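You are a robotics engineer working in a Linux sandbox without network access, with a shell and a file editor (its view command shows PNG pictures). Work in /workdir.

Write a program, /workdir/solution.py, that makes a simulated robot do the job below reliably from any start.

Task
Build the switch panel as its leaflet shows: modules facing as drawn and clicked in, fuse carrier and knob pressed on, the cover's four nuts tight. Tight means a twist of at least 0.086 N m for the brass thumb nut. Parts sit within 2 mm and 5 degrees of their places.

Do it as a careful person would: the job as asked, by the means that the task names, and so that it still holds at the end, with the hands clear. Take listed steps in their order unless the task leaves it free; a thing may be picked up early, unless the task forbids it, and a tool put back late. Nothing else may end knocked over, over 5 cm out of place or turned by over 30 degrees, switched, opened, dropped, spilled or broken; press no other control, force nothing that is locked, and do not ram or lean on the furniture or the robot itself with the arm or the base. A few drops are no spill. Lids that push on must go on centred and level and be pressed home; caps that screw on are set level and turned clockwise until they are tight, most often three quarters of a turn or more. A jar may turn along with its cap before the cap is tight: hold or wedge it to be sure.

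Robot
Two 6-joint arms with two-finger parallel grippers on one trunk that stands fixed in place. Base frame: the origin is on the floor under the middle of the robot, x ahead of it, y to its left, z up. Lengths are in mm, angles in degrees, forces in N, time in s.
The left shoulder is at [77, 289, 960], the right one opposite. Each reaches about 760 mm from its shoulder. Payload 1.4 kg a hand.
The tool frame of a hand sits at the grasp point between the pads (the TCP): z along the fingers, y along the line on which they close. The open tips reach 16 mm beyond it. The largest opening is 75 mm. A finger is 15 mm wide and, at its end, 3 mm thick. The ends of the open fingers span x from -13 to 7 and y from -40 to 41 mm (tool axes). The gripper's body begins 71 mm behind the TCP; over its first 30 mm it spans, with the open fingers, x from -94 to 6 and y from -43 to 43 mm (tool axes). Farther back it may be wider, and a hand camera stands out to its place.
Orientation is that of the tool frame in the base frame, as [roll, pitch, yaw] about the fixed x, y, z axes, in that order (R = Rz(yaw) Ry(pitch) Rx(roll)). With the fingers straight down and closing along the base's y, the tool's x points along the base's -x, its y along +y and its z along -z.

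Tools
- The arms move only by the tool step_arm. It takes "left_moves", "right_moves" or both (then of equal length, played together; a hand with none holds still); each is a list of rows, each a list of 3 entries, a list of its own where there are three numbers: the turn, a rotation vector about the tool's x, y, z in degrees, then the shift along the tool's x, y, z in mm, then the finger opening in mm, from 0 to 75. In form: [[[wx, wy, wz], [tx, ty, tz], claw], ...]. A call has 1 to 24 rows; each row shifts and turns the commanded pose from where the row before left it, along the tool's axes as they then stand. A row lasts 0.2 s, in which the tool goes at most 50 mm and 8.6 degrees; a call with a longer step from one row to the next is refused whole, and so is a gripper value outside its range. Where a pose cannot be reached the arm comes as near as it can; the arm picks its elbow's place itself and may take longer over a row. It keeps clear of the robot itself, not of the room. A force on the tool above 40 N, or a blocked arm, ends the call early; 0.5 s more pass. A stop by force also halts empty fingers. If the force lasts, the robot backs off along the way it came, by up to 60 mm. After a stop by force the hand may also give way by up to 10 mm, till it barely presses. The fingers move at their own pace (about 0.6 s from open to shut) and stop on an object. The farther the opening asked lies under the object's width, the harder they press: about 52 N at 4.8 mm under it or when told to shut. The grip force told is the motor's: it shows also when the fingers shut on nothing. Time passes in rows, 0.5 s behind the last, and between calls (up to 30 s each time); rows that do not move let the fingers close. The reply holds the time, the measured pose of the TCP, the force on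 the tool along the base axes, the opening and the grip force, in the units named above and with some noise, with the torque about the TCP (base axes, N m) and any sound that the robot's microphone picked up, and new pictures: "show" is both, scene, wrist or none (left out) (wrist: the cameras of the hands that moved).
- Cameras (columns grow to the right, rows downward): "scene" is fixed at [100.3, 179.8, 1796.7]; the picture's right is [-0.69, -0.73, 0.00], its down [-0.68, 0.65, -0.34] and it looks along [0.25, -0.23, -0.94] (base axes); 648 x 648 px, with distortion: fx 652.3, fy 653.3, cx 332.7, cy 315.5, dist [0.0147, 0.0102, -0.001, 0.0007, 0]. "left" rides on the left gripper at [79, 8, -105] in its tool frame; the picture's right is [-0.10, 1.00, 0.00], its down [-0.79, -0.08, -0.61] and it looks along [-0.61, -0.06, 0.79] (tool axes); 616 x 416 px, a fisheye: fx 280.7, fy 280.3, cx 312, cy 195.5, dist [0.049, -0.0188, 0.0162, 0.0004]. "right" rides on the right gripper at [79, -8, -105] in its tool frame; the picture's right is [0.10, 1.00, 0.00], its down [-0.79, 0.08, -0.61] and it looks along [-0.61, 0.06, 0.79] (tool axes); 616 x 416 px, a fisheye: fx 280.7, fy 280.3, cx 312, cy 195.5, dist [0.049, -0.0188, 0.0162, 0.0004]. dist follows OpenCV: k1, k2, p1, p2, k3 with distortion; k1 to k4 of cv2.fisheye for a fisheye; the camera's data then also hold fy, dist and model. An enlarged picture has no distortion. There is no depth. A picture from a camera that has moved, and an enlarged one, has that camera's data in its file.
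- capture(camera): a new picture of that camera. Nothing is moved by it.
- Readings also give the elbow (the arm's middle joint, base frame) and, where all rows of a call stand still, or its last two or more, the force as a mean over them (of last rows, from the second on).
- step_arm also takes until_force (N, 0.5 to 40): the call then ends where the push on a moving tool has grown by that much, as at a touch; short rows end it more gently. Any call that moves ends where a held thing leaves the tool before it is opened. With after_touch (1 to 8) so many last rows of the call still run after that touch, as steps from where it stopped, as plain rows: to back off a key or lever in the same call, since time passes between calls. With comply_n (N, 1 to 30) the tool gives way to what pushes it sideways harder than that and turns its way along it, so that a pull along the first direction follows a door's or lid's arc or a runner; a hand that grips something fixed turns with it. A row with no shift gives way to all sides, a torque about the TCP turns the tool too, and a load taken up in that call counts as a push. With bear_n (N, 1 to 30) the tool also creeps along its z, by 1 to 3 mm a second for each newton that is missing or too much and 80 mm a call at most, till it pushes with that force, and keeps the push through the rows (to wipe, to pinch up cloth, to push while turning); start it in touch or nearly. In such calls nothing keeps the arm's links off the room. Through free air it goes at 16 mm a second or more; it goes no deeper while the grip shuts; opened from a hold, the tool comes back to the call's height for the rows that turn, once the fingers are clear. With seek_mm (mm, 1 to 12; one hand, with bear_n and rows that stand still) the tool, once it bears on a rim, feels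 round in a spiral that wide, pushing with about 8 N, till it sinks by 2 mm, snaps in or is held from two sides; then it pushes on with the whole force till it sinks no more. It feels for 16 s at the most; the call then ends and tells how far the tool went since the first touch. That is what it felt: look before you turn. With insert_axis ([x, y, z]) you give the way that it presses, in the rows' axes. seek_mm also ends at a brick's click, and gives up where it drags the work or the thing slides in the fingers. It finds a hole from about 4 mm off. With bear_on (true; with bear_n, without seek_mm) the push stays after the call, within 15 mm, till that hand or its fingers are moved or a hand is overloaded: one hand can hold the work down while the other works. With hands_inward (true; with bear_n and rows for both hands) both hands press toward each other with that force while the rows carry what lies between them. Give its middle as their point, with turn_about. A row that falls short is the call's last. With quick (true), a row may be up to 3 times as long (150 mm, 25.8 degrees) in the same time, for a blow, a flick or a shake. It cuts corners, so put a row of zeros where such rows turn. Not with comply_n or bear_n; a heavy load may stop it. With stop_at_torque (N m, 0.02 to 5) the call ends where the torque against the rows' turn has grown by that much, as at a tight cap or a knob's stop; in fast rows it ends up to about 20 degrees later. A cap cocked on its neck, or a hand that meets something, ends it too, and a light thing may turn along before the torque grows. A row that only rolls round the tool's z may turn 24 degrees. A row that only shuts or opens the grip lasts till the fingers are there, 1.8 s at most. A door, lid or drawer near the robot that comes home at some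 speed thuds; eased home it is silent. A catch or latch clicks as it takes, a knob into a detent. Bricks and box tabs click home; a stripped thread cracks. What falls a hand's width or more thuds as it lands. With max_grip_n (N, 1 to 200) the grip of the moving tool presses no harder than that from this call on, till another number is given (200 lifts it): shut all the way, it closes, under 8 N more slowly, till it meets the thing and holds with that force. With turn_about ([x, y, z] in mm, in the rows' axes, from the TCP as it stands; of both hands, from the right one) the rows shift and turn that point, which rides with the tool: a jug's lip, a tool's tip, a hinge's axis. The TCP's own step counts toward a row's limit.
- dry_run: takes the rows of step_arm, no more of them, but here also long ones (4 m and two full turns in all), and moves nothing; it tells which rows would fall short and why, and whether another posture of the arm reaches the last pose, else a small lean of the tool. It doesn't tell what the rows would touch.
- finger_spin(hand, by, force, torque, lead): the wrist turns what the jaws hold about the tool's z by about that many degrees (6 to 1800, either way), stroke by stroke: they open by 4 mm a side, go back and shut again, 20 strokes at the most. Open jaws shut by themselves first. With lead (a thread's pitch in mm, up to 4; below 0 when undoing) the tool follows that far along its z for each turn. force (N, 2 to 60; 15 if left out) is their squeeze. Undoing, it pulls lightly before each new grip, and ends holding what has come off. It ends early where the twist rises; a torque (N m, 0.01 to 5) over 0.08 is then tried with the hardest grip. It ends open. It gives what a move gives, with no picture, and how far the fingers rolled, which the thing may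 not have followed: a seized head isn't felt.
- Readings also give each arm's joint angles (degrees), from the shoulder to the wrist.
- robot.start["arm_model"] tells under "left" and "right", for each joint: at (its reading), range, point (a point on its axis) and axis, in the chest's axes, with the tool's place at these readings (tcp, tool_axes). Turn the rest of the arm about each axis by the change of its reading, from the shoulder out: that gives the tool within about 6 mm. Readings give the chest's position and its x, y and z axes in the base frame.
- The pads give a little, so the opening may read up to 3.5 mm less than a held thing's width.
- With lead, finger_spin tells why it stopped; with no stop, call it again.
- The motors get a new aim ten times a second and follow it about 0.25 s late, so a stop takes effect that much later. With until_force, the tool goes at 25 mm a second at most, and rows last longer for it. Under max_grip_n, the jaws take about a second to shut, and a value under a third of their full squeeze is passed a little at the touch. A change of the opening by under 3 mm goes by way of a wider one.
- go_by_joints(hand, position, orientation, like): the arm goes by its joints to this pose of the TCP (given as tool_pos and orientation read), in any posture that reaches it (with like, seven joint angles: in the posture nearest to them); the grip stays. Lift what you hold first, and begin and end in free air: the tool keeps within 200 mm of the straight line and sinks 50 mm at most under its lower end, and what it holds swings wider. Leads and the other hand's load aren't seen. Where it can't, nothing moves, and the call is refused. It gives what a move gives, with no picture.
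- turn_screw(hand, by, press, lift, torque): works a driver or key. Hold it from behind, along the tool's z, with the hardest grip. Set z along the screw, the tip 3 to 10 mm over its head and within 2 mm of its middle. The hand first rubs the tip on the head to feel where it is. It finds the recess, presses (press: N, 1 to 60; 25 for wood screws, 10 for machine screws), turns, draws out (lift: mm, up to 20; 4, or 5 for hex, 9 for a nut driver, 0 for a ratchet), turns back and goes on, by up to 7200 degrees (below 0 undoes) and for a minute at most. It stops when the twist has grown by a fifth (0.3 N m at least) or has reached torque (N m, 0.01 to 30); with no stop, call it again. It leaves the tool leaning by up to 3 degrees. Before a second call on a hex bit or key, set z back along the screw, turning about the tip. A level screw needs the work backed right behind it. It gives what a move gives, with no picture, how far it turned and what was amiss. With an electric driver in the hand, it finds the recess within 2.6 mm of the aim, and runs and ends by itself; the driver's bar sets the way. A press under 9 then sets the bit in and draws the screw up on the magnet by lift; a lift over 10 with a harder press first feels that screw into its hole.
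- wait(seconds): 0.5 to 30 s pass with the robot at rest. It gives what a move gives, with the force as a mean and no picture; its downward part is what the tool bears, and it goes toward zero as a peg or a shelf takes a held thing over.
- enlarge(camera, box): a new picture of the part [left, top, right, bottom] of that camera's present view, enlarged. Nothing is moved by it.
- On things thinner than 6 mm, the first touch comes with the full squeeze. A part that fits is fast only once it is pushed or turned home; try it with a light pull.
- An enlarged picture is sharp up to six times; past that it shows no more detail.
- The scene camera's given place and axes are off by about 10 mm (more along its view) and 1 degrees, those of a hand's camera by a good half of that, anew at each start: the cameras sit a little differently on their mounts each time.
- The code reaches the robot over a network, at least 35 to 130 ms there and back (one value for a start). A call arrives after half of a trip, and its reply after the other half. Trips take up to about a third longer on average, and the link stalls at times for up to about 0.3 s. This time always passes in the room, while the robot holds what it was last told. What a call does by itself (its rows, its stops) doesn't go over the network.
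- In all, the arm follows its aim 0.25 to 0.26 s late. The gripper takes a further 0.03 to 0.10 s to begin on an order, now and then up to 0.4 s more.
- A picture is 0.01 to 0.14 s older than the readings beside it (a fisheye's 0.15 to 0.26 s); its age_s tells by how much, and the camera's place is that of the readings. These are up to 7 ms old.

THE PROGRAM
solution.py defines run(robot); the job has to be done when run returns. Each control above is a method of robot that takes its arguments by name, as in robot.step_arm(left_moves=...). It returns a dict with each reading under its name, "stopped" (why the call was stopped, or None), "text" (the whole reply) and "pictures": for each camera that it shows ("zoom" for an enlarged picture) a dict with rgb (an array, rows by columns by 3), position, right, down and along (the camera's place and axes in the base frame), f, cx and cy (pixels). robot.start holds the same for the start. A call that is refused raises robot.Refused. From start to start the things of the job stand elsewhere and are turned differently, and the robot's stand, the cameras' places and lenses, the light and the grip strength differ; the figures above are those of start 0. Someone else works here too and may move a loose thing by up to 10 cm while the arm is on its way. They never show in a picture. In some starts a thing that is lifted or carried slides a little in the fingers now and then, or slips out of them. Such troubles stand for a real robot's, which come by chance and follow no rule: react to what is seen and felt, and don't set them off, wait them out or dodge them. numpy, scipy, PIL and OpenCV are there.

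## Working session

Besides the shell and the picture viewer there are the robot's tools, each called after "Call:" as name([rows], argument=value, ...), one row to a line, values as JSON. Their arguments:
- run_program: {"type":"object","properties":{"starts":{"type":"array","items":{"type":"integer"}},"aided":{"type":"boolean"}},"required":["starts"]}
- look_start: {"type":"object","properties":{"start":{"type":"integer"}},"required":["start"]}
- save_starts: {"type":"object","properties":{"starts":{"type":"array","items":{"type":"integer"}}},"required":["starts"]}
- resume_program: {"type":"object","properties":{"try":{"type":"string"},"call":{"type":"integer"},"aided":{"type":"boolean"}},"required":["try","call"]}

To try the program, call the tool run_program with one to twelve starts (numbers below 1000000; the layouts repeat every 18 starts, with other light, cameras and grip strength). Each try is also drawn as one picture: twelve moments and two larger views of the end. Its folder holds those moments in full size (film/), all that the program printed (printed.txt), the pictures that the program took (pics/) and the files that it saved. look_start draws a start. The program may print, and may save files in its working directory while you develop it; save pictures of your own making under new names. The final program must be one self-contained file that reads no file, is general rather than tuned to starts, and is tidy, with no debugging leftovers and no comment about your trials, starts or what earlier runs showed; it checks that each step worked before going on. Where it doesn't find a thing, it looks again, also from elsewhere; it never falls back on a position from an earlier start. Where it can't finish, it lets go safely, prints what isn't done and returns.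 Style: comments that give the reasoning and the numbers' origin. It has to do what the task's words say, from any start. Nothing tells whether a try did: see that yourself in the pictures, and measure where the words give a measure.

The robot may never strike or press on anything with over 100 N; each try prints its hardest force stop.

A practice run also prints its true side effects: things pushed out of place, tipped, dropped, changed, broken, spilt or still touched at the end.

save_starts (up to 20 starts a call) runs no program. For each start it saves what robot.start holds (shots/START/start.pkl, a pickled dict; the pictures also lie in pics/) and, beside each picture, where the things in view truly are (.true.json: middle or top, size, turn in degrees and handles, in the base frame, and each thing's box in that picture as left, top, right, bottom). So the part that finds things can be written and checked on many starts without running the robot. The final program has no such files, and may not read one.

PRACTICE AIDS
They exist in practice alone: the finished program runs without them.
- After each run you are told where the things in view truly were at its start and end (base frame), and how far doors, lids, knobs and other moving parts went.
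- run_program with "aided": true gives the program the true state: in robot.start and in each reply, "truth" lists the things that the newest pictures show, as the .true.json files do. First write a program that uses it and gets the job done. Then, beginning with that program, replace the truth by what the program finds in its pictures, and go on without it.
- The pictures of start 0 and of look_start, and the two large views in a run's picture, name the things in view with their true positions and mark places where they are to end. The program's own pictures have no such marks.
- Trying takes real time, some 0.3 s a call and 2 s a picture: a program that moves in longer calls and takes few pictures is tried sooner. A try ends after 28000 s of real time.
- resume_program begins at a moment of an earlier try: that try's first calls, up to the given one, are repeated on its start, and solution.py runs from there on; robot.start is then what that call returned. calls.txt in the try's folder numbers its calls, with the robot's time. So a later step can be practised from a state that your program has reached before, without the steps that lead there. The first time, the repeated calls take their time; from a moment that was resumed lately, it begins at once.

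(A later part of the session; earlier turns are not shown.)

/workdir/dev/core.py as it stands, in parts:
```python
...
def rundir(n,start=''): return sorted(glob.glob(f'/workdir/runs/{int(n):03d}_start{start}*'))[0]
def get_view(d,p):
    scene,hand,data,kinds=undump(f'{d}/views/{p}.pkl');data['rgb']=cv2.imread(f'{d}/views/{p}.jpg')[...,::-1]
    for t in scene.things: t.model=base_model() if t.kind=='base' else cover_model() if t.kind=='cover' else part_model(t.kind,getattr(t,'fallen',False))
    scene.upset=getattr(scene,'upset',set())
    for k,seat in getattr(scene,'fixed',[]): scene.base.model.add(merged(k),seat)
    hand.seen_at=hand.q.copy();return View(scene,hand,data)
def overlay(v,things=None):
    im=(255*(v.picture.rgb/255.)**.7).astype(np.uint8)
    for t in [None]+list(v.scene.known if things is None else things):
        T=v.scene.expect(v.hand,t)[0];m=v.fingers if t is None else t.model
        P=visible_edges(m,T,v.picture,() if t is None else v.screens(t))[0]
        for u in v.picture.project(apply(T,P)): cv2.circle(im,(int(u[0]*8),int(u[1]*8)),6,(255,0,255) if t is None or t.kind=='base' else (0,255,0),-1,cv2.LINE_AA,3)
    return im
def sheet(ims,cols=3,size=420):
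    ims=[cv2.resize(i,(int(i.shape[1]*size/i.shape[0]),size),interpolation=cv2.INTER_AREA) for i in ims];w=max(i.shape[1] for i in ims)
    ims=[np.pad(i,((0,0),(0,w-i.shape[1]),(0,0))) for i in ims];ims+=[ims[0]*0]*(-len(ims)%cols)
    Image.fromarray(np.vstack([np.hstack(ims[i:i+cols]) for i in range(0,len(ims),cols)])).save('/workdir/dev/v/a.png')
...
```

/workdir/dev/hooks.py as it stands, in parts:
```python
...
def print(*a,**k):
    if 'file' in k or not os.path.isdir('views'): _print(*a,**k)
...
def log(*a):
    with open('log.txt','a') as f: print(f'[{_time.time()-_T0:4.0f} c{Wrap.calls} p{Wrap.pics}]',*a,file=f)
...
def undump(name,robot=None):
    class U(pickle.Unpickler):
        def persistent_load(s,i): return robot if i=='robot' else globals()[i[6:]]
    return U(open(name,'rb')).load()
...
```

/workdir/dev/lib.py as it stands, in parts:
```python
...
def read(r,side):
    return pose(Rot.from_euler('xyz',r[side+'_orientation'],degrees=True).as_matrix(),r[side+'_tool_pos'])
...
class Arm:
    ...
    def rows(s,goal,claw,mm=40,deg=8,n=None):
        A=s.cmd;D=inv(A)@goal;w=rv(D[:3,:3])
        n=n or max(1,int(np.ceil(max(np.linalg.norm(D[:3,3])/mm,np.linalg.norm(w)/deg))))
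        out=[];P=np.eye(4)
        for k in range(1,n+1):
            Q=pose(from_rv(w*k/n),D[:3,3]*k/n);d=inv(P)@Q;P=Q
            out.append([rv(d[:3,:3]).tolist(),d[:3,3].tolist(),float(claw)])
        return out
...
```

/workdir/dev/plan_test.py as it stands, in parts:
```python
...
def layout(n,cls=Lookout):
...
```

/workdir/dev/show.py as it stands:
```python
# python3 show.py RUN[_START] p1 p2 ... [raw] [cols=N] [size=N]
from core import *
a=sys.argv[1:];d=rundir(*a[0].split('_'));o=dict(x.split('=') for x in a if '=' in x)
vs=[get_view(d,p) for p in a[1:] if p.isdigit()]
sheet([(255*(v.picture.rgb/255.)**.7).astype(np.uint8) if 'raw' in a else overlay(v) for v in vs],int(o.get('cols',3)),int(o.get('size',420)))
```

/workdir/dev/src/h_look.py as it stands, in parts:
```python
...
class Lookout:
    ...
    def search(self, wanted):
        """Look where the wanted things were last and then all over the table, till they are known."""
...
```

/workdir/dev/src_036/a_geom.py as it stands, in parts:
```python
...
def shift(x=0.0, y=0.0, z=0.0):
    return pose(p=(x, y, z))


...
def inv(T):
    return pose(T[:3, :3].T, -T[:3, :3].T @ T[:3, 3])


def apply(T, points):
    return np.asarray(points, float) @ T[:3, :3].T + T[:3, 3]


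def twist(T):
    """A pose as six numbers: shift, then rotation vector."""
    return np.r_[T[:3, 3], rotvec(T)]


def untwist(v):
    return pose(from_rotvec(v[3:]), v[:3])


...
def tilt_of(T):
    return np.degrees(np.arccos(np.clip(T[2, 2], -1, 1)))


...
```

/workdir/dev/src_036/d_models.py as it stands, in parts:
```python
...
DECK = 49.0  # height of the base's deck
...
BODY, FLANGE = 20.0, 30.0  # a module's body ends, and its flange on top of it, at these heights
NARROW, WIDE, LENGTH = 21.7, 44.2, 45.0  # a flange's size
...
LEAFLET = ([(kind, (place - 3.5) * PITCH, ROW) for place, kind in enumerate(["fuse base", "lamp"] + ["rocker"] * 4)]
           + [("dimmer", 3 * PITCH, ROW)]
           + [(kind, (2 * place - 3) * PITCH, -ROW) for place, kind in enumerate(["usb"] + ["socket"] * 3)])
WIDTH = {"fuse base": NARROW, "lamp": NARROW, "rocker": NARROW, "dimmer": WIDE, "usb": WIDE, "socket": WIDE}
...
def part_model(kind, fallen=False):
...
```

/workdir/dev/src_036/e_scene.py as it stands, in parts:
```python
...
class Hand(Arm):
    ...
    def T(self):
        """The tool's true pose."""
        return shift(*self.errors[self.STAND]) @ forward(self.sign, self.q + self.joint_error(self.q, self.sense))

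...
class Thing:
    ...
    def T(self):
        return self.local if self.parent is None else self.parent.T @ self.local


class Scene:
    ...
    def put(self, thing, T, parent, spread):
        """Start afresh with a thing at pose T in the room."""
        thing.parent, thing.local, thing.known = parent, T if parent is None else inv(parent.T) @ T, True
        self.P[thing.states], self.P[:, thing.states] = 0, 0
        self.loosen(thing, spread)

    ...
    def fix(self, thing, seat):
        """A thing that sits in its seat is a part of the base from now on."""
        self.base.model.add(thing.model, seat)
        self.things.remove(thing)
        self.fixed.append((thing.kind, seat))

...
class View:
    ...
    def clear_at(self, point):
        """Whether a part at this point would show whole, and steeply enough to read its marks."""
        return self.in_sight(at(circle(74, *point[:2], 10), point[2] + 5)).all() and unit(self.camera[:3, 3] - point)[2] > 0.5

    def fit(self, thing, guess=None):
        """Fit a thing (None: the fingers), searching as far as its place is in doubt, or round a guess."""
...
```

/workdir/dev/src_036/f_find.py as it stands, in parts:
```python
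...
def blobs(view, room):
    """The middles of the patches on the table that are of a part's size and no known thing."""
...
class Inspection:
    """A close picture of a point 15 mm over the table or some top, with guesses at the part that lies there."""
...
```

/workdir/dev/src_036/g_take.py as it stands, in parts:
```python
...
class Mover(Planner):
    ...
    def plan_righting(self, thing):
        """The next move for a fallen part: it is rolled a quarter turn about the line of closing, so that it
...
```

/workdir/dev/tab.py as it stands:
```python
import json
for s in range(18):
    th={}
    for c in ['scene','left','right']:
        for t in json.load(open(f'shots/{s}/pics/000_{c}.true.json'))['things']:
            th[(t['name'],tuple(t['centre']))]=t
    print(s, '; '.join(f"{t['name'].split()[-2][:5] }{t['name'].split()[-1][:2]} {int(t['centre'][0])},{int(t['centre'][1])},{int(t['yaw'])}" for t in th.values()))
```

```bash
cd /workdir/dev; cat > t9.py <<'E'
from core import *
import re
def first_job(d): return undump(sorted(glob.glob(d+'/job_*.pkl'),key=lambda f:int(re.findall(r'\d+',f)[-1]))[0])
d=rundir(37,66);j=first_job(d)
for p in (7,175,290,348):
    v=get_view(d,p);Q=apply(v.scene.base.T,[10,104,15.])
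    print(p,[(b-Q).round() for b in blobs(v,j.room) if np.linalg.norm(b-Q)<80],v.clear_at(Q),[(g.kind,round(g.score,2),round(g.fit.share,2),g.fit.count) for g in Inspection(v,Q,['nut']).guesses])
for r,ss in ((33,range(36,42)),(37,range(60,72))):
    for s in ss:
        j=first_job(rundir(r,s));B=inv(j.scene.base.T)
        print(s%18,'gap',round(j.room.corner[0]+290-j.scene.base.T[0,3]-82.5),[(t.kind[0],*apply(B,t.T[:3,3])[:2].round().astype(int).tolist(),'w',int(j.room.corner[0]+290-t.T[0,3])) for t in j.scene.things if t.kind in('nut',) and t.known])
E
python3 t9.py
```

```text
7 [] True [('nut', np.float64(0.71), np.float64(0.8), np.int64(28))]
175 [array([ 0., 13.,  1.])] False [('nut', np.float64(0.69), np.float64(0.77), np.int64(53))]
290 [array([-3., 19.,  1.])] True [('nut', np.float64(0.99), np.float64(1.0), np.int64(40))]
348 [array([-2.,  1.,  1.])] False [('nut', np.float64(0.78), np.float64(0.85), np.int64(35))]
0 gap 27 [('n', 214, -60, 'w', 47), ('n', 164, 24, 'w', 131), ('n', 206, 39, 'w', 145), ('n', 210, 120, 'w', 226)]
1 gap 25 [('n', -199, 56, 'w', 47), ('n', 45, -155, 'w', 262), ('n', -226, -65, 'w', 167), ('n', -199, -149, 'w', 252)]
2 gap 32 [('n', 80, -128, 'w', 239), ('n', -184, -123, 'w', 243), ('n', -202, -83, 'w', 205), ('n', -259, -78, 'w', 201)]
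3 gap 54 [('n', -187, 19, 'w', 135), ('n', -49, -119, 'w', 259), ('n', -197, -35, 'w', 189), ('n', -204, -87, 'w', 241)]
4 gap 31 [('n', -210, 14, 'w', 96), ('n', -201, -47, 'w', 156), ('n', -185, -86, 'w', 196), ('n', -123, -124, 'w', 235)]
5 gap 57 [('n', 162, -114, 'w', 83), ('n', 190, -53, 'w', 150), ('n', 194, -6, 'w', 196), ('n', 254, 17, 'w', 237)]
6 gap 33 [('n', -228, 66, 'w', 48), ('n', -183, 4, 'w', 110), ('n', 73, -132, 'w', 248), ('n', -197, -44, 'w', 158)]
7 gap 27 [('n', -235, 46, 'w', 58), ('n', -179, -70, 'w', 174), ('n', -28, -147, 'w', 255), ('n', -136, -141, 'w', 247)]
8 gap 30 [('n', -183, -29, 'w', 134), ('n', -143, -135, 'w', 242), ('n', -192, -101, 'w', 206), ('n', -214, -170, 'w', 273)]
9 gap 20 [('n', -181, 55, 'w', 56), ('n', -94, -120, 'w', 226), ('n', -205, -73, 'w', 185), ('n', -236, -147, 'w', 260)]
10 gap 24 [('n', -190, 14, 'w', 97), ('n', -197, 73, 'w', 38), ('n', 58, -159, 'w', 264), ('n', -17, -159, 'w', 266)]
11 gap 29 [('n', -213, -27, 'w', 155), ('n', -33, -148, 'w', 262), ('n', -133, -131, 'w', 253), ('n', -186, -130, 'w', 256)]
12 gap 39 [('n', -51, -122, 'w', 243), ('n', -198, -45, 'w', 167), ('n', -158, -111, 'w', 232)]
13 gap 27 [('n', -221, 22, 'w', 89), ('n', -194, 64, 'w', 47), ('n', -70, -119, 'w', 229), ('n', -31, -131, 'w', 240)]
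14 gap 59 [('n', -182, 85, 'w', 107), ('n', -190, 44, 'w', 150), ('n', -222, -26, 'w', 226), ('n', -276, -55, 'w', 268)]
15 gap 40 [('n', -218, 53, 'w', 70), ('n', -81, -118, 'w', 240), ('n', -155, -125, 'w', 248), ('n', -212, -87, 'w', 211)]
16 gap 25 [('n', -193, 35, 'w', 63), ('n', 76, -133, 'w', 242), ('n', -60, -132, 'w', 236), ('n', -191, -159, 'w', 258)]
17 gap 40 [('n', -197, 79, 'w', 46), ('n', -188, -26, 'w', 151), ('n', -135, -110, 'w', 234), ('n', -260, -148, 'w', 274)]
```

```bash
cd /workdir/dev; python3 show.py 37_62 151 152 153 154 155 157 158 165 raw cols=4 size=330 && echo ok
```

```text
ok
```

View /workdir/dev/v/a.png

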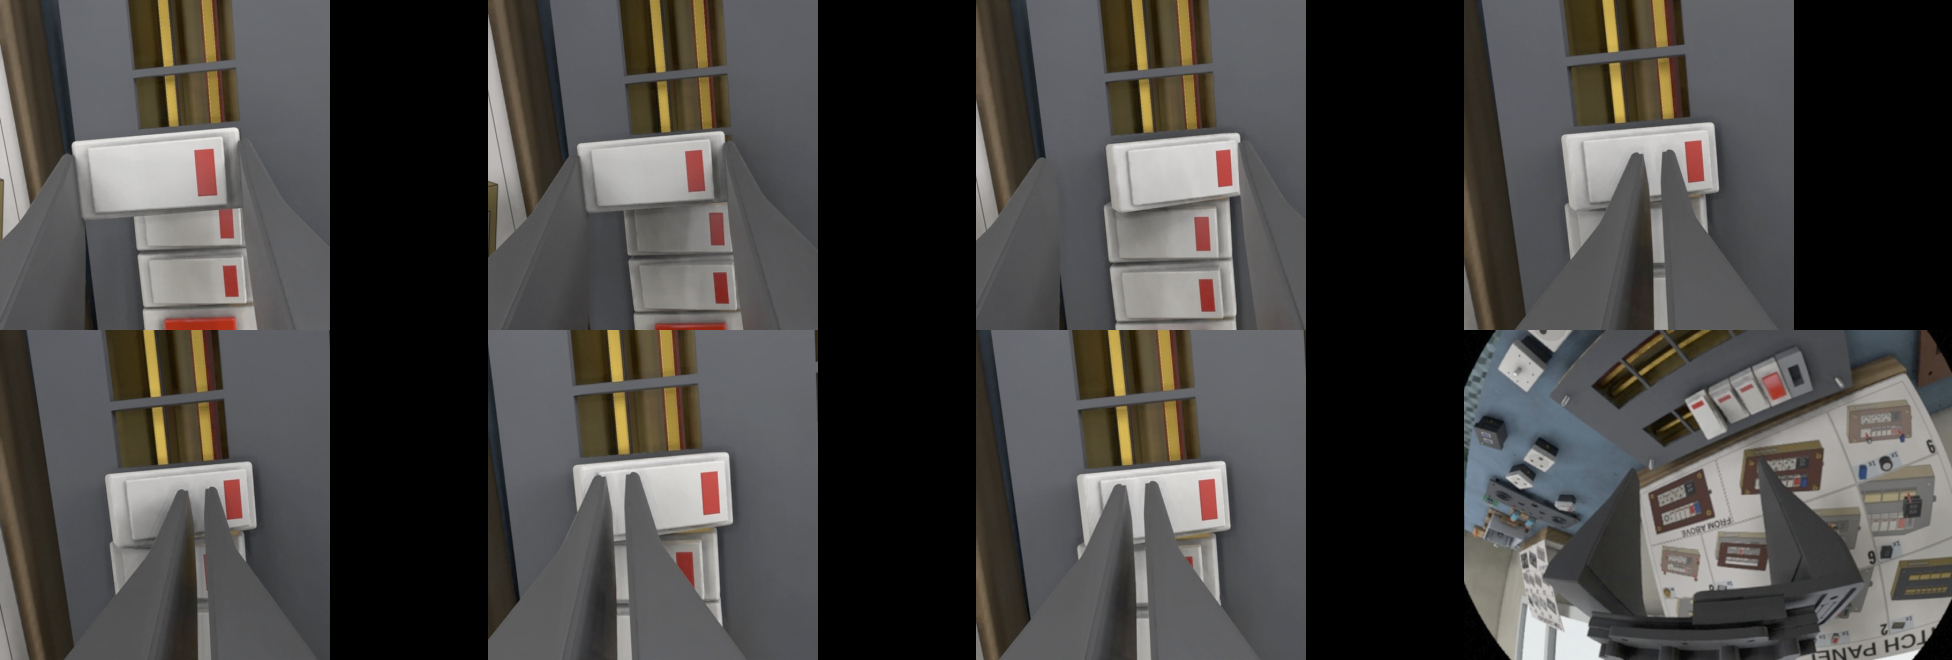

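```bash
cd /workdir/dev; cat > st.py <<'E'
import re,glob,sys,collections,numpy as np
run=sys.argv[1];rows=collections.defaultdict(list)
for d in sorted(glob.glob(f'/workdir/runs/{run}_start*')):
    L=open(d+'/log.txt').read().split('\n');kind=None;tries=[]
    for i,l in enumerate(L):
        if ' PLAN ' in l: kind=re.search(r'PLAN (.*?) (left|right)',l).group(1);tries=[];lean=re.search(r'lean \d+ (\d+)',l).group(1)
        if ' sunk ' in l:
            o=np.array(re.search(r'offset \[(.*?)\]',L[i-1]).group(1).split(),float);tries.append(o)
        if ' STEP ' in l or 'does not go in' in l:
            n=sum(1 for m in L[max(j for j in range(i) if ' sunk ' in L[j])+1:i] if ' offset ' in m)
            if tries: rows[kind].append((d[-2:],len(tries),tries[-1],n,lean,'STEP' in l))
            tries=[]
for k,r in rows.items():
    print(k,len(r),'tries',dict(sorted(collections.Counter(x[1] for x in r).items())),'looks after',dict(sorted(collections.Counter(x[3] for x in r).items())))
    print('   z',np.sort([x[2][2] for x in r if x[5]]).round().astype(int).tolist(),' lat',np.sort([np.abs(x[2][:2]).max() for x in r if x[5]])[-5:].round(1))
    print('   many',[(x[0],x[1],x[4]) for x in r if x[1]>2+(k=='nut')])
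E
python3 st.py 037
```

```text
fuse base 12 tries {1: 12} looks after {3: 12}
   z [13, 13, 13, 13, 13, 14, 14, 14, 14, 14, 14, 15]  lat [0.5 0.5 0.5 0.6 0.8]
   many []
lamp 12 tries {1: 12} looks after {2: 1, 3: 11}
   z [11, 12, 13, 13, 14, 14, 14, 14, 14, 14, 14, 15]  lat [0.4 0.4 0.5 0.9 1. ]
   many []
rocker 42 tries {1: 37, 2: 4, 3: 1} looks after {2: 42}
   z [7, 7, 8, 8, 8, 8, 9, 9, 9, 9, 9, 9, 9, 10, 10, 10, 10, 10, 10, 10, 10, 10, 11, 11, 11, 11, 11, 11, 11, 11, 12, 12, 13, 13, 14, 14, 14, 14, 14, 14, 14, 15]  lat [0.9 1.  1.  1.1 1.6]
   many [('60', 3, '20')]
dimmer 11 tries {1: 9, 2: 1, 5: 1} looks after {0: 1, 2: 10}
   z [8, 9, 9, 9, 9, 10, 11, 12, 13, 13]  lat [0.3 0.3 0.4 0.5 0.7]
   many [('61', 5, '25')]
usb 10 tries {1: 10} looks after {2: 9, 3: 1}
   z [7, 8, 8, 8, 9, 10, 10, 11, 11, 11]  lat [0.6 0.7 1.2 1.3 1.4]
   many []
socket 30 tries {1: 29, 2: 1} looks after {2: 30}
   z [7, 8, 8, 8, 8, 8, 8, 8, 9, 9, 9, 9, 9, 9, 9, 9, 9, 9, 9, 9, 9, 9, 9, 10, 10, 10, 10, 10, 12, 14]  lat [0.6 0.6 0.7 0.9 1. ]
   many []
cover 11 tries {1: 8, 2: 2, 5: 1} looks after {0: 1, 1: 10}
   z [8, 9, 9, 9, 9, 9, 10, 10, 10, 10]  lat [0.6 0.6 0.7 0.9 1.1]
   many [('68', 5, '10')]
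nut 39 tries {2: 31, 3: 4, 5: 4} looks after {0: 39}
   z [3, 4, 4, 4, 4, 4, 4, 4, 4, 4, 4, 4, 4, 4, 4, 4, 4, 4, 4, 4, 4, 4, 4, 4, 4, 4, 4, 5, 5, 5, 5, 5, 5, 5, 5, 5, 6, 6, 6]  lat [1.3 1.4 1.6 1.7 2.2]
   many [('63', 5, '20'), ('64', 5, '20'), ('68', 5, '30'), ('68', 5, '10')]
knob 9 tries {1: 8, 2: 1} looks after {2: 8, 3: 1}
   z [0, 0, 0, 0, 1, 1, 1, 1, 1]  lat [0.4 0.5 0.6 0.7 1. ]
   many []
carrier 9 tries {1: 7, 2: 2} looks after {2: 9}
   z [-1, -1, 0, 0, 0, 0, 0, 1, 2]  lat [0.9 1.  1.2 1.5 1.6]
   many []
```

```bash
cd /workdir/dev; python3 - <<'E'
import re,glob,collections,numpy as np
out=collections.defaultdict(list)
for d in sorted(glob.glob('/workdir/runs/037_start*')):
    L=open(d+'/log.txt').read().split('\n')
    for i,l in enumerate(L):
        if ' PLAN ' in l: kind=re.search(r'PLAN (.*?) (left|right)',l).group(1);lean=re.search(r'lean \d+ (\d+)',l).group(1)
        if '] shut ' in l: w=float(l.split('shut ')[1].split()[0])
        if ' sunk ' in l and ' offset ' in L[i+1] and kind in('rocker','lamp','fuse base','dimmer','socket'):
            o=np.array(re.search(r'offset \[(.*?)\]',L[i-1]).group(1).split(),float);s=np.array(re.search(r'short \[(.*?)\]',L[i-1]).group(1).split(),float)
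            a=np.array(re.search(r'offset \[(.*?)\]',L[i+1]).group(1).split(),float)
            out[kind,w>30].append(f'{o[2]:.0f}/{s[2]:.0f}>{a[2]:.0f}')
for k,v in out.items(): print(k,' '.join(v))
E
```

```text
('fuse base', False) 14/5>14 14/5>14 14/5>15 14/5>14 13/4>13 13/3>14 13/5>14 14/6>14
('lamp', False) 12/4>13 15/6>15 13/4>12 13/5>14 14/5>15 14/6>14 14/5>14 14/6>14 14/5>14 14/6>14 11/3>12
('rocker', False) 11/1>1 9/1>2 10/1>2 8/-0>2 13/3>2 12/4>1 14/5>2 9/1>2 14/6>2 12/3>2 9/1>2 10/1>2 15/7>1 7/-2>1 9/1>1 14/4>1 11/1>3 8/-0>2 14/5>2 9/1>1
('rocker', True) 10/2>2 14/6>2 11/3>2 15/7>13 9/1>2 7/-0>2 10/2>1 13/3>2 10/1>1 8/0>2 10/2>2 11/2>2 10/2>1 11/2>2 11/2>1 10/1>1 14/6>2 11/2>2 9/1>2 10/2>2 11/2>2 8/-1>2 14/5>2
('dimmer', True) 9/1>2 9/0>1 8/-1>1 9/-0>1 13/5>2 12/4>1 13/4>2 11/3>2 9/1>2 10/1>2
('socket', True) 10/1>2 9/1>1 8/0>2 12/3>2 7/-0>2 10/2>2 9/1>2 8/0>2 8/-0>2 10/1>2 10/2>2 9/1>2 8/0>2 8/0>2 9/1>2 8/0>2 10/2>2 8/0>2 9/1>2 14/6>1 9/1>1 9/1>2 9/0>2 9/1>1 9/1>2 9/1>2 9/1>2 9/1>2 9/1>2 9/1>2
('fuse base', True) 13/4>13 15/6>14 14/5>14 13/5>13
('lamp', True) 14/6>15
```

```bash
cd /workdir/dev; cat > t10.py <<'E'
from plan_test import *
import sys
for n in (8,13,12,0,7):
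  job=layout(n);sc=job.scene;P=job.planner;job.room.bare=np.ones((148,260));row=[]
  for k,(kind,x,y) in enumerate(LEAFLET):
    t=next(t for t in sc.things if t.kind==kind);seat=shift(x,y,DECK-BODY)
    if k in (1,3,6,8):
      for off in ([0,5.4,13,27.5,0,0],[0,-5.4,13,-27.5,0,0])+(([-5.4,0,13,0,26,0],) if WIDTH[kind]==WIDE else ()):
        sc.put(t,sc.base.T@seat@untwist(np.array(off,float)),None,(1,1,1,1));t.fallen=True;t.model=part_model(kind,True)
        try: m=P.plan_righting(t);row.append(f'{kind[:3]} {m.cost:.1f}/w{m.width:.0f}/t{tilt_of(m.target):.0f}')
        except Trouble: row.append(kind[:3]+' NONE')
    t.model=part_model(kind);sc.fix(t,seat)
  print(n,row)
E
time python3 t10.py 2>&1 | tail
```

```text
Still running in the background as job /tmp/bash_jobs.1000/d355de94a156 (pid 10739).
```

```bash
cat /tmp/bash_jobs.1000/d355de94a156/stdout; top -bn1 | head -12
```

```text
/workdir/dev/src/g_plan.py:42: RuntimeWarning: overflow encountered in multiply
  distance = 5.0 * cv2.distanceTransform(cv2.medianBlur((self.bare > 0.6).astype(np.uint8), 3), cv2.DIST_L2, 5)
8 ['lam 14.2/w22/t0', 'lam 14.4/w22/t0', 'roc 14.9/w45/t0', 'roc 15.3/w22/t0', 'dim 14.9/w45/t0', 'dim 15.5/w44/t0', 'dim 0.0/w45/t0', 'soc 12.6/w44/t0', 'soc 12.7/w44/t0', 'soc 0.0/w45/t0']
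13 ['lam 10.9/w22/t0', 'lam 11.0/w22/t0', 'roc 11.6/w22/t0', 'roc 11.9/w22/t0', 'dim 11.3/w44/t0', 'dim 12.1/w44/t0', 'dim 0.0/w45/t0', 'soc 10.8/w44/t0', 'soc 10.8/w44/t0', 'soc 0.0/w45/t0']
12 ['lam 12.6/w22/t0', 'lam 12.7/w22/t0', 'roc 13.4/w22/t0', 'roc 14.0/w22/t0', 'dim 13.6/w44/t0', 'dim 14.0/w44/t0', 'dim 0.0/w45/t0', 'soc 11.2/w44/t0', 'soc 11.4/w44/t0', 'soc 0.0/w45/t0']
0 ['lam 12.2/w22/t0', 'lam 12.0/w22/t0', 'roc 12.3/w22/t0', 'roc 12.0/w22/t0', 'dim 11.4/w44/t0', 'dim 11.3/w44/t0', 'dim 0.0/w45/t0', 'soc 13.9/w44/t0', 'soc 13.5/w44/t0', 'soc 0.0/w45/t0']
7 ['lam 14.2/w22/t0', 'lam 14.8/w22/t0', 'roc 14.9/w45/t0', 'roc 15.8/w22/t0', 'dim 14.9/w45/t0', 'dim 15.1/w44/t0', 'dim 0.0/w45/t0', 'soc 12.7/w44/t0', 'soc 12.9/w44/t0', 'soc 0.0/w45/t0']
top - 07:19:05 up 14:07,  0 users,  load average: 1.87, 1.75, 1.25
Tasks: 72 total, 1 running, 71 sleep, 0 d-sleep, 0 stopped, 0 zombie
%Cpu(s):  2.3 us,  2.3 sy,  0.0 ni, 93.0 id,  0.0 wa,  0.0 hi,  2.3 si,  0.0 st 
MiB Mem :   3987.3 total,   3470.4 free,    443.1 used,    364.3 buff/cache     
MiB Swap:      0.0 total,      0.0 free,      0.0 used.   3544.2 avail Mem 

  PID USER      PR  NI    VIRT    RES    SHR S  %CPU  %MEM     TIME+ COMMAND
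10764 agent     20   0    8484   5596   3340 R   4.9   0.1   0:00.01 top
    1 root      10 -10   70076  14780   9972 S   0.0   0.4   6:16.00 process_a+
    2 root      20   0       0      0      0 S   0.0   0.0   0:00.01 kthreadd
    3 root      20   0       0      0      0 S   0.0   0.0   0:00.00 pool_work+
    4 root       0 -20       0      0      0 I   0.0   0.0   0:00.00 kworker/R+
```

```bash
cd /workdir/dev; ./rg 37_60 88 96 150; echo; ./rg 37_62 104 110 150; echo; ./rg 37_60 254 259 150; echo; ./rg 37_63 248 252 150; ./rg 37_63 278 282 150; echo; ./rg 37_66 356 361 150; echo;  ./rg 37_63 357 362 150;  ./rg 37_71 350 355 150
```

```text
c339 p88 align [1.03 -1.21 4.56] [0.07 -0.52 -0.31] short [0.56 -0.88 2.59]
c342 p89 align [-0.61 -0.93 1.19] [0.16 0.28 -0.17] short [-0.85 -0.81 1.19]
c348 p90 offset [0.32 0.04 0.47 -0.01 -0.39 -0.84] short [-2.75 -1.05 -3.37] [0.1 -1.3 -1.6] T [-0.7 0. ] yaw -1 tilt 0 foot 28.0
c348 p90 STEP rocker True 503
c348 p90 PLAN rocker right 2.0 lean 45 45 [644. -281.] [485. -410.]
c356 p92 align [0.01 0.88 -0.64] [0.28 0.07 0.13] short [0.07 0.86 -0.71]
c358 p92 TROUBLE the fingers did not close on the rocker ['fit', 'fetch', 'pick', 'shut']
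c367 p94 PLAN rocker right 3.4 lean 46 45 odd[-0. -10. -0.] [683. -381.] [425. -470.]
c375 p96 align [-1.52 -0.11 1.62] [-0.03 0.08 0.15] short [-1.01 0.37 1.19]
c378 p96 gentle 22.2 10.7
c379 p96 shut 21.5 53.4 [-0.5 0.6 -1.33]

c406 p104 offset [-0.18 -0.22 0.21 0.25 0.29 0.05] short [-0.25 0.47 -7.92] [1.4 0.4 -1.3] T [-0.1 0.3] yaw -180 tilt 0 foot 28.0
c406 p104 STEP lamp True 596
c406 p104 PLAN rocker left 2.6 lean 30 30 [450. -157.] 
c415 p106 align [2.26 3.66 2.98] [0.38 -0.07 0.86] short [-0.19 0.26 1.65]
c418 p107 align [-0.55 1.56 -3.79] [0.22 0.29 0.03] short [-0.33 0.9 -3.51]
c421 p108 align [-0.38 1.66 -2.71] [0.34 0.16 0.18] short [-0.44 1.2 -2.6 ]
c423 p108 TROUBLE the fingers did not close on the rocker ['fit', 'fetch', 'pick', 'shut']
c434 p110 PLAN rocker right 0.1 lean 10 10 [452. -158.] [395. 40.]

c1266 p255 align [3.23 -0.23 4.43] [0.32 -0.73 0.08] short [1.09 0.44 5.09]
c1269 p256 align [-1.45 -1.55 -2.06] [-0.29 0.31 0.25] short [-1.19 -1.2 -2.49]
c1271 p256 shut 17.6 54.0 [1.72 3.86 2.49]
c1274 p257 TROUBLE the nut is not where it should be ['fit', 'fetch', 'pick', 'sight']

c1064 p248 stroke 2086 149 m [0.07 0.18 0.07] h [0.17 0.04 1.34] miss [1.41 0.86 0.1 ] T [26.7 -55.1] yaw -153 tilt 0 foot 0.0
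c1067 p248 twist 12 [0.06 0.06 0.04] 16.9
c1068 p248 twist 24 [0.03 0.05 0.02] 16.9
c1069 p248 twist 36 [-0.04 -0.1 0.03] 16.9
c1070 p248 twist 48 [-0.01 -0.11 0.1 ] 16.9
c1071 p248 twist 60 [-0.04 0.04 0.1 ] 16.9
c1072 p248 twist 72 [-0.01 0.08 0.17] 16.9
c1073 p248 twist 75 [-0.1 -0.15 0.23] 16.7
c1074 p248 twist 78 [0.06 0.2 0.22] 16.7
c1075 p248 twist 81 [-0.07 -0.12 0.3 ] 16.7
c1076 p248 twist 84 [0.02 0.16 0.28] 16.7
c1077 p248 twist 87 [-0.14 -0.13 0.36] 16.7
c1079 p248 STEP nut True 1652
c1079 p248 PLAN nut right 4.6 lean 25 25 [314. 188.] 
c1089 p250 align [2.82 1.01 0.98] [0.32 -0.45 -0.99] short [0.45 0.3 3.49]
c1092 p251 TROUBLE the nut is not where it should be ['fit', 'fetch', 'pick', 'reach', 'align', 'sight']
c1272 p278 stroke 1934 150 m [0.04 0.1 0.02] h [-0.02 -0.01 0.74] miss [-0.51 -0.34 -1.15] T [-212.3 -187.1] yaw -48 tilt 0 foot 0.0
c1275 p278 twist 12 [0.03 -0.09 0.04] 17.7
c1276 p278 twist 24 [0.06 -0.05 0.05] 17.7
c1277 p278 twist 36 [0.03 -0.04 0.02] 17.7
c1278 p278 twist 48 [0.02 0.02 0.06] 17.7
c1279 p278 twist 60 [0.02 0. 0.01] 17.7
c1280 p278 twist 72 [0.03 0.09 0.07] 17.7
c1281 p278 twist 84 [0.07 0.01 0.07] 17.6
c1282 p278 twist 96 [0.06 -0.04 0.08] 17.6
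c1283 p278 twist 108 [0.14 0.01 0.05] 17.6
c1284 p278 twist 120 [0.08 0.04 0.05] 17.6
c1285 p278 twist 132 [-0.04 0.03 0.07] 17.5
c1286 p278 twist 144 [-0.03 0.11 0.02] 17.4
c1287 p278 twist 156 [-0.01 0.1 0.03] 17.4
c1292 p279 stroke 2083 149 m [-0.01 0.1 0.03] h [-0.01 -0.01 0.38] miss [-0.59 0.61 -0.65] T [-212.3 -187.1] yaw -48 tilt 0 foot 0.0
c1295 p279 twist 12 [0.07 -0.09 0.08] 18.1
c1296 p279 twist 24 [0.05 -0.07 0.05] 17.9
c1297 p279 twist 36 [0.05 -0.06 0.07] 17.9
c1298 p279 twist 48 [0.02 0. 0.03] 17.9
c1299 p279 twist 60 [0.03 0.01 0.04] 17.7
c1300 p279 twist 72 [0.09 0.04 0.05] 18.0
c1301 p279 twist 84 [0.04 0.05 0.06] 18.3
c1302 p279 twist 96 [0.03 -0.08 0.15] 18.3
c1303 p279 twist 99 [-0.09 0.19 0.12] 17.6
c1304 p279 twist 102 [0.15 -0.13 0.18] 17.6
c1305 p279 twist 105 [0.09 -0.01 0.2 ] 17.6
c1306 p279 twist 108 [-0.04 0.09 0.17] 17.6
c1307 p279 twist 111 [0.21 -0.2 0.22] 17.6
c1308 p279 twist 114 [0.01 -0.05 0.24] 17.6
c1309 p279 twist 117 [0.03 0.22 0.24] 17.6
c1310 p279 twist 120 [0.07 -0.2 0.27] 17.6
c1311 p279 twist 123 [0.1 0.17 0.33] 17.6
c1313 p279 STEP nut True 2053
c1313 p279 PLAN nut right 4.6 lean 15 15 [273. 75.] 
c1321 p281 TROUBLE the nut is not where it should be ['fit', 'fetch', 'pick', 'reach', 'align', 'sight']

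c1083 p357 align [0.73 -1.49 5.03] [-0.19 -0.3 -0.04] short [0.83 -0.5 3.86]
c1086 p358 align [-1.41 -0.77 -0.94] [0.06 0.21 -0.29] short [-1.5 -0.85 -0.68]
c1089 p358 gentle 45.2 7.2
c1090 p358 shut 44.6 51.6 [3.25 1.37 0.27]
c1093 p359 TROUBLE the rocker is not where it should be ['fit', 'fetch', 'pick', 'sight']

c1859 p357 align [0.13 0.61 0.38] [-0.46 -0.26 0.33] short [0.13 0.26 0.31]
c1864 p358 offset [0.55 1.93 5.95 1.3 -0.74 0.55] short [1.11 -1.28 5.31] [1.5 0.1 3.2] T [-0. -0.5] yaw 1 tilt 1 foot 57.0
c1864 p358 sunk 0.0
c1868 p359 align [-0.4 -0.56 -0.05] [-0.01 0. 0.1 ] short [0.02 0.02 -0.02]
c1873 p360 TROUBLE the carrier is not where it should be ['fit', 'set_in', 'offset', 'sight']
c1912 p350 align [1.49 -0.35 -0.09] [1.22 -0.13 0.54] short [-0.66 0.36 -0.4 ]
c1917 p351 align [-1.55 -2.31 -1.85] [0.8 -0.72 -1.28] short [-0.68 -0.73 -1.68]
c1920 p352 align [-0.28 -0.62 -1.36] [0.11 -0.01 -0.44] short [-0.2 0.5 -0.58]
c1925 p353 TROUBLE the carrier is not where it should be ['fit', 'set_in', 'offset', 'sight']
```

```bash
cd /workdir/dev; cat > show2.py <<'E'
# python3 show2.py RUN start:p start:p ... [raw] [cols=] [size=]
from core import *
a=sys.argv[1:];o=dict(x.split('=') for x in a if '=' in x)
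vs=[get_view(rundir(a[0],x.split(':')[0]),x.split(':')[1]) for x in a[1:] if ':' in x]
sheet([(255*(v.picture.rgb/255.)**.7).astype(np.uint8) if 'raw' in a else overlay(v) for v in vs],int(o.get('cols',4)),int(o.get('size',330)))
E
python3 show2.py 37 60:92 62:108 60:257 63:251 63:281 66:359 63:360 71:353 && echo ok
```

```text
ok
```

View /workdir/dev/v/a.png

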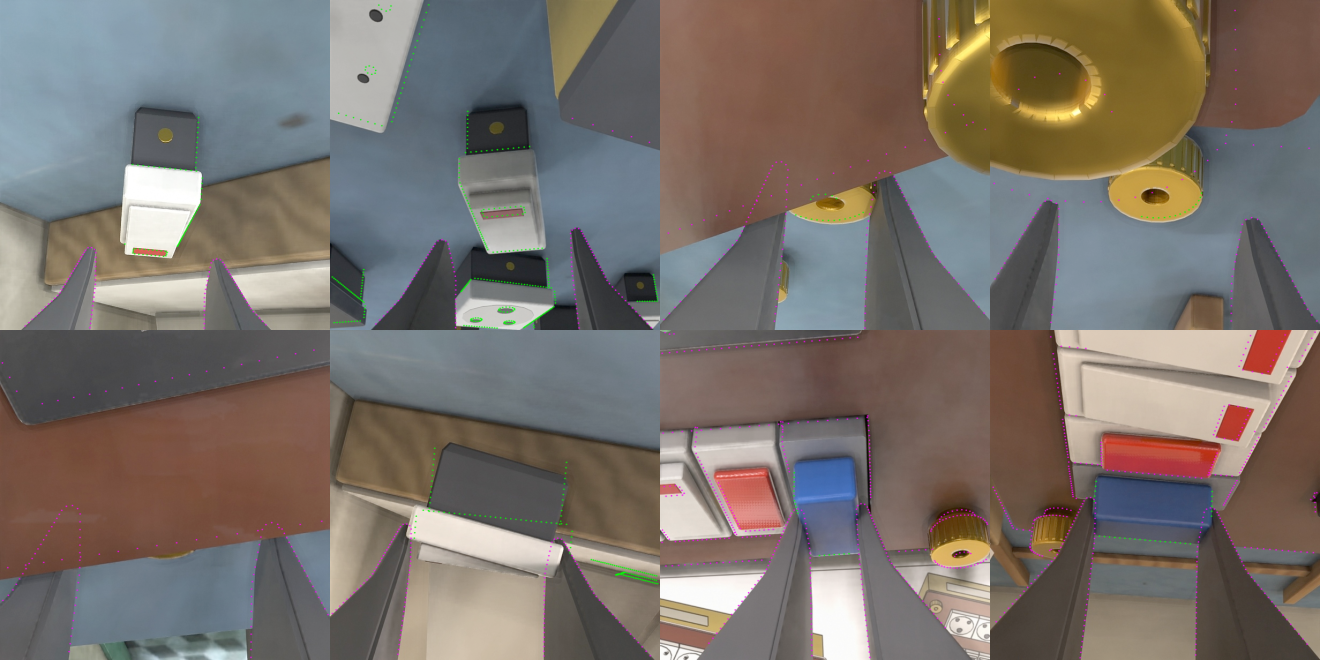

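```bash
cd /workdir/dev; grep -E "^p(358|360) " ../runs/037_start63/track.txt | cut -c1-120;  grep -E "^p(352|353) " ../runs/037_start71/track.txt | cut -c1-120; python3 - <<'E'
from core import *
for s,c in ((60,358),(62,423)):
    j=undump(rundir(37,s)+f'/job_{c}.pkl');h=[h for h in j.scene.hands if h not in j.parked][0]
    print(h.side,h.width,h.squeeze,h.short,h.q,h.force,twist(inv(j.busy.T)@h.T))
E
./rg 37_66 524 537 150; echo; ./rg 37_68 222 248 150
```

```text
p358 left zoom base 1 0.9 250 chi 2.0 [ 0.5  -0.9  -0.04 -0.46 -0.18 -0.15]
p358 left zoom carrier 1 1.0 31 chi 0.4 [ 0.01 -0.54  0.5  -0.23 -0.61 -0.21]
p360 left zoom base 1 0.93 252 chi 1.0 [ 0.97 -0.57  0.11 -0.11 -0.26 -0.08]
p360 left zoom carrier 0 1.0 19 chi -1 [-0.03  0.03  0.18 -0.94 -0.12  0.46]
p360 left zoom carrier 0 1.0 19 chi -1 [ 0.01  0.27  0.07 -1.01 -0.23  0.58]
p352 right zoom base 1 0.88 229 chi 1.1 [-1.03  0.18  0.82 -0.02  0.07  0.24]
p352 right zoom carrier 1 0.74 54 chi 1.7 [ 0.29  0.07  0.38  0.28  0.41 -0.61]
p353 right zoom base 1 0.88 223 chi 0.6 [ 0.12 -0.92  0.16 -0.26 -0.11 -0.  ]
p353 right zoom carrier 0 0.39 12 chi -1 [0.3  0.24 0.01 0.8  0.36 0.35]
p353 right zoom carrier 0 0.54 25 chi -1 [ 0.01  0.38  4.83  1.27  2.28 -0.7 ]
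right 16.3 53.9 [3.43 0.57 6.35] [ -5.22  60.38  64.88  21.79  53.7  -39.  ] [-2.4 -0.4  4.1] [ -2.06   6.36  45.37 100.56 100.72 -42.54]
left 16.5 53.1 [ 1.47 -2.04  6.81] [ 49.76  66.89  46.    31.3   82.41 -13.3 ] [-0.8  3.   3. ] [  -0.55   -3.77   46.99 -110.2   109.95   30.6 ]
c1983 p524 stroke 2014 118 m [0.03 0.1 0.03] h [0. 0.04 0.38] miss [2.03 0.81 0.11] T [-239. -132.] yaw -163 tilt 0 foot 52.0
c1986 p524 twist 12 [0.02 -0.13 0.03] 16.8
c1987 p524 twist 24 [-0.06 0.07 0.09] 16.8
c1988 p524 twist 36 [0.07 -0.05 0.01] 16.8
c1989 p524 twist 48 [0.09 -0.01 0.08] 16.8
c1990 p524 twist 60 [0. 0.08 0.07] 16.8
c1991 p524 twist 72 [-0.05 0.09 0.03] 17.0
c1992 p524 twist 84 [-0.11 0.13 0.1 ] 16.7
c1993 p524 twist 96 [-0.01 0.13 0.09] 17.0
c1994 p524 twist 108 [0.05 0.18 0.09] 17.0
c1995 p524 twist 120 [-0.01 0.17 0.12] 17.0
c2000 p525 stroke 2132 118 m [-0.01 0.17 0.12] h [0.01 0.04 0.04] miss [2.32 1.44 1.51] T [-238. -132.] yaw -163 tilt 0 foot 52.0
c2003 p525 twist 12 [0.06 -0.07 0.2 ] 18.2
c2004 p525 twist 15 [-0.06 -0.07 0.24] 17.9
c2005 p525 twist 18 [0.06 -0.25 0.23] 17.9
c2006 p525 twist 21 [-0.02 -0.1 0.28] 17.9
c2007 p525 twist 24 [0.06 -0.24 0.29] 17.9
c2008 p525 twist 27 [-0.01 -0.08 0.31] 17.9
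c2010 p525 STEP nut True 2714
c2010 p525 PLAN nut left 4.1 lean 15 15 [417. 229.] 
c2019 p527 align [-0.13 -0.77 -0.51] [-0.02 0.01 -0.31] short [-0.76 -1.15 -0.81]
c2021 p527 shut 16.8 54.4 [0.23 -1.09 1.03]
c2024 p528 held [-0.96 0.16 -0.84 -0.14 -0.55 -0. ]
c2033 p530 align [1.23 3.41 -3.87] [0.34 0.12 0.84] short [0. 2.31 -3.01]
c2038 p531 align [-0.89 2.39 -1.7 ] [0.61 0.08 -0.12] short [-1.21 2.18 -1.78]
c2043 p532 align [-1.34 -1.45 -0.42] [-0.41 -0.21 0.35] short [-1.5 -1.33 -0.02]
c2048 p533 align [0.28 3.44 -2.29] [0.27 0.29 0.16] short [0.48 3.18 -2.24]
c2053 p534 align [1.5 -2.14 3.52] [-0.73 -0.26 0.45] short [1.21 -2.01 3.52]
c2058 p535 align [0.58 -1.43 1.02] [-0.21 -0.2 0.21] short [0.45 -1.51 1.36]
c2058 p535 TROUBLE the left hand does not come to rest where it should ['fit', 'set_in', 'bring', 'align']

c905 p222 align [2.32 0.33 3.59] [0.43 -0.26 0.13] short [1.35 0.6 1.91]
c908 p223 align [1.18 0.69 0.6 ] [0.13 -0.04 0.14] short [1.38 0.76 0.63]
c914 p224 offset [0.1 -0.02 0.19 -0.03 -0.05 0.15] short [-1.68 -0.43 -3.39] [0.7 -0.5 -2.1] T [0.2 -0. ] yaw 0 tilt 0 foot 28.0
c914 p224 STEP socket True 1395
c914 p224 PLAN cover left 1.9 lean 10 10 [569. 458.] 
c924 p226 align [1.09 -0.61 1.97] [-0.14 -0.56 0.38] short [0.66 -0.06 0.89]
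c926 p226 shut 25.5 58.3 [-3.14 -1.2 -1.75]
c929 p227 held [3.01 -0.18 2.09 0.29 -0.62 -0.18]
c939 p229 align [0.79 -1.06 -1.19] [0.2 0.15 0.06] short [0.37 -1.05 -1.06]
c942 p230 align [-0.53 0.98 -0.35] [0.11 0.23 -0.08] short [-0.45 0.96 -0.23]
c945 p231 offset [-0.54 0.13 10.41 0.2 0.21 0.27] short [-0.13 0.3 4.14] [-0.6 0.7 2.9] T [-0.7 0.3] yaw 0 tilt 0 foot 58.0
c945 p231 sunk 0.0
c949 p232 align [-0.82 0.02 0.85] [-0.02 -0.01 -0.18] short [-0.71 0.28 1.07]
c952 p233 offset [-0.63 -0.62 10.97 -0.11 0.01 0.12] short [-0.83 0.35 4.28] [-0.5 0.7 3.1] T [0. -1.] yaw 0 tilt 0 foot 58.0
c952 p233 sunk 0.0
c956 p234 align [-0.29 -0.61 0.24] [0.21 0.07 0.02] short [-0.12 -0.58 0.69]
c959 p235 offset [-1.01 -0.46 10.81 0.15 0.21 0.18] short [-0.27 -0.63 4.56] [-0.9 0.7 3.2] T [-1. -0.7] yaw 0 tilt 0 foot 58.0
c959 p235 sunk 0.0
c964 p236 align [0.01 0.6 -0.81] [0.17 0.2 -0.06] short [0.02 0.7 -0.34]
c967 p237 offset [1.3 0.8 10.4 0.29 0.23 -0.02] short [0.92 0.22 4.3 ] [0.1 1.4 3.4] T [1.5 0.7] yaw 0 tilt 0 foot 58.0
c967 p237 sunk 0.1
c972 p238 align [-0.63 0.28 0.13] [-0.01 0.01 -0.07] short [-0.77 0.35 0.55]
c975 p239 offset [-0.48 0.54 10.58 -0.06 0.16 0.12] short [-1.13 0.35 4.36] [-0.2 0.5 3.5] T [-0.4 1.2] yaw 0 tilt 0 foot 58.0
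c975 p239 sunk 0.0
c976 p239 TROUBLE the cover does not go in ['fit', 'set_in']
c996 p243 PLAN cover left 5.4 lean 25 25 [570. 459.] 
c1006 p245 align [2.25 0.29 1.31] [-0.02 -0.44 0.02] short [1.63 0.28 0.21]
c1008 p245 shut 25.4 58.1 [2.89 0.57 2.36]
c1011 p246 held [-3.95 -0.19 -4.01 0.27 3.35 -0.28]
c1012 p246 STOPPED step_arm stopped in row 8 (left hand): the held thing left the tool; the commanded pose is now the measured one
c1012 p246 TROUBLE the left arm was stopped: stopped in row 8 (left hand): the held thing left the tool; the commanded pose is now the measured o
c1019 p247 large cover 0.49 [(np.float64(0.94), np.int64(423)), (np.float64(0.94), np.int64(422)), (np.float64(0.94), np.int64(421)), (np.float64
c1019 p247 PLAN cover left 5.8 lean 22 25 [515. 412.] 
```

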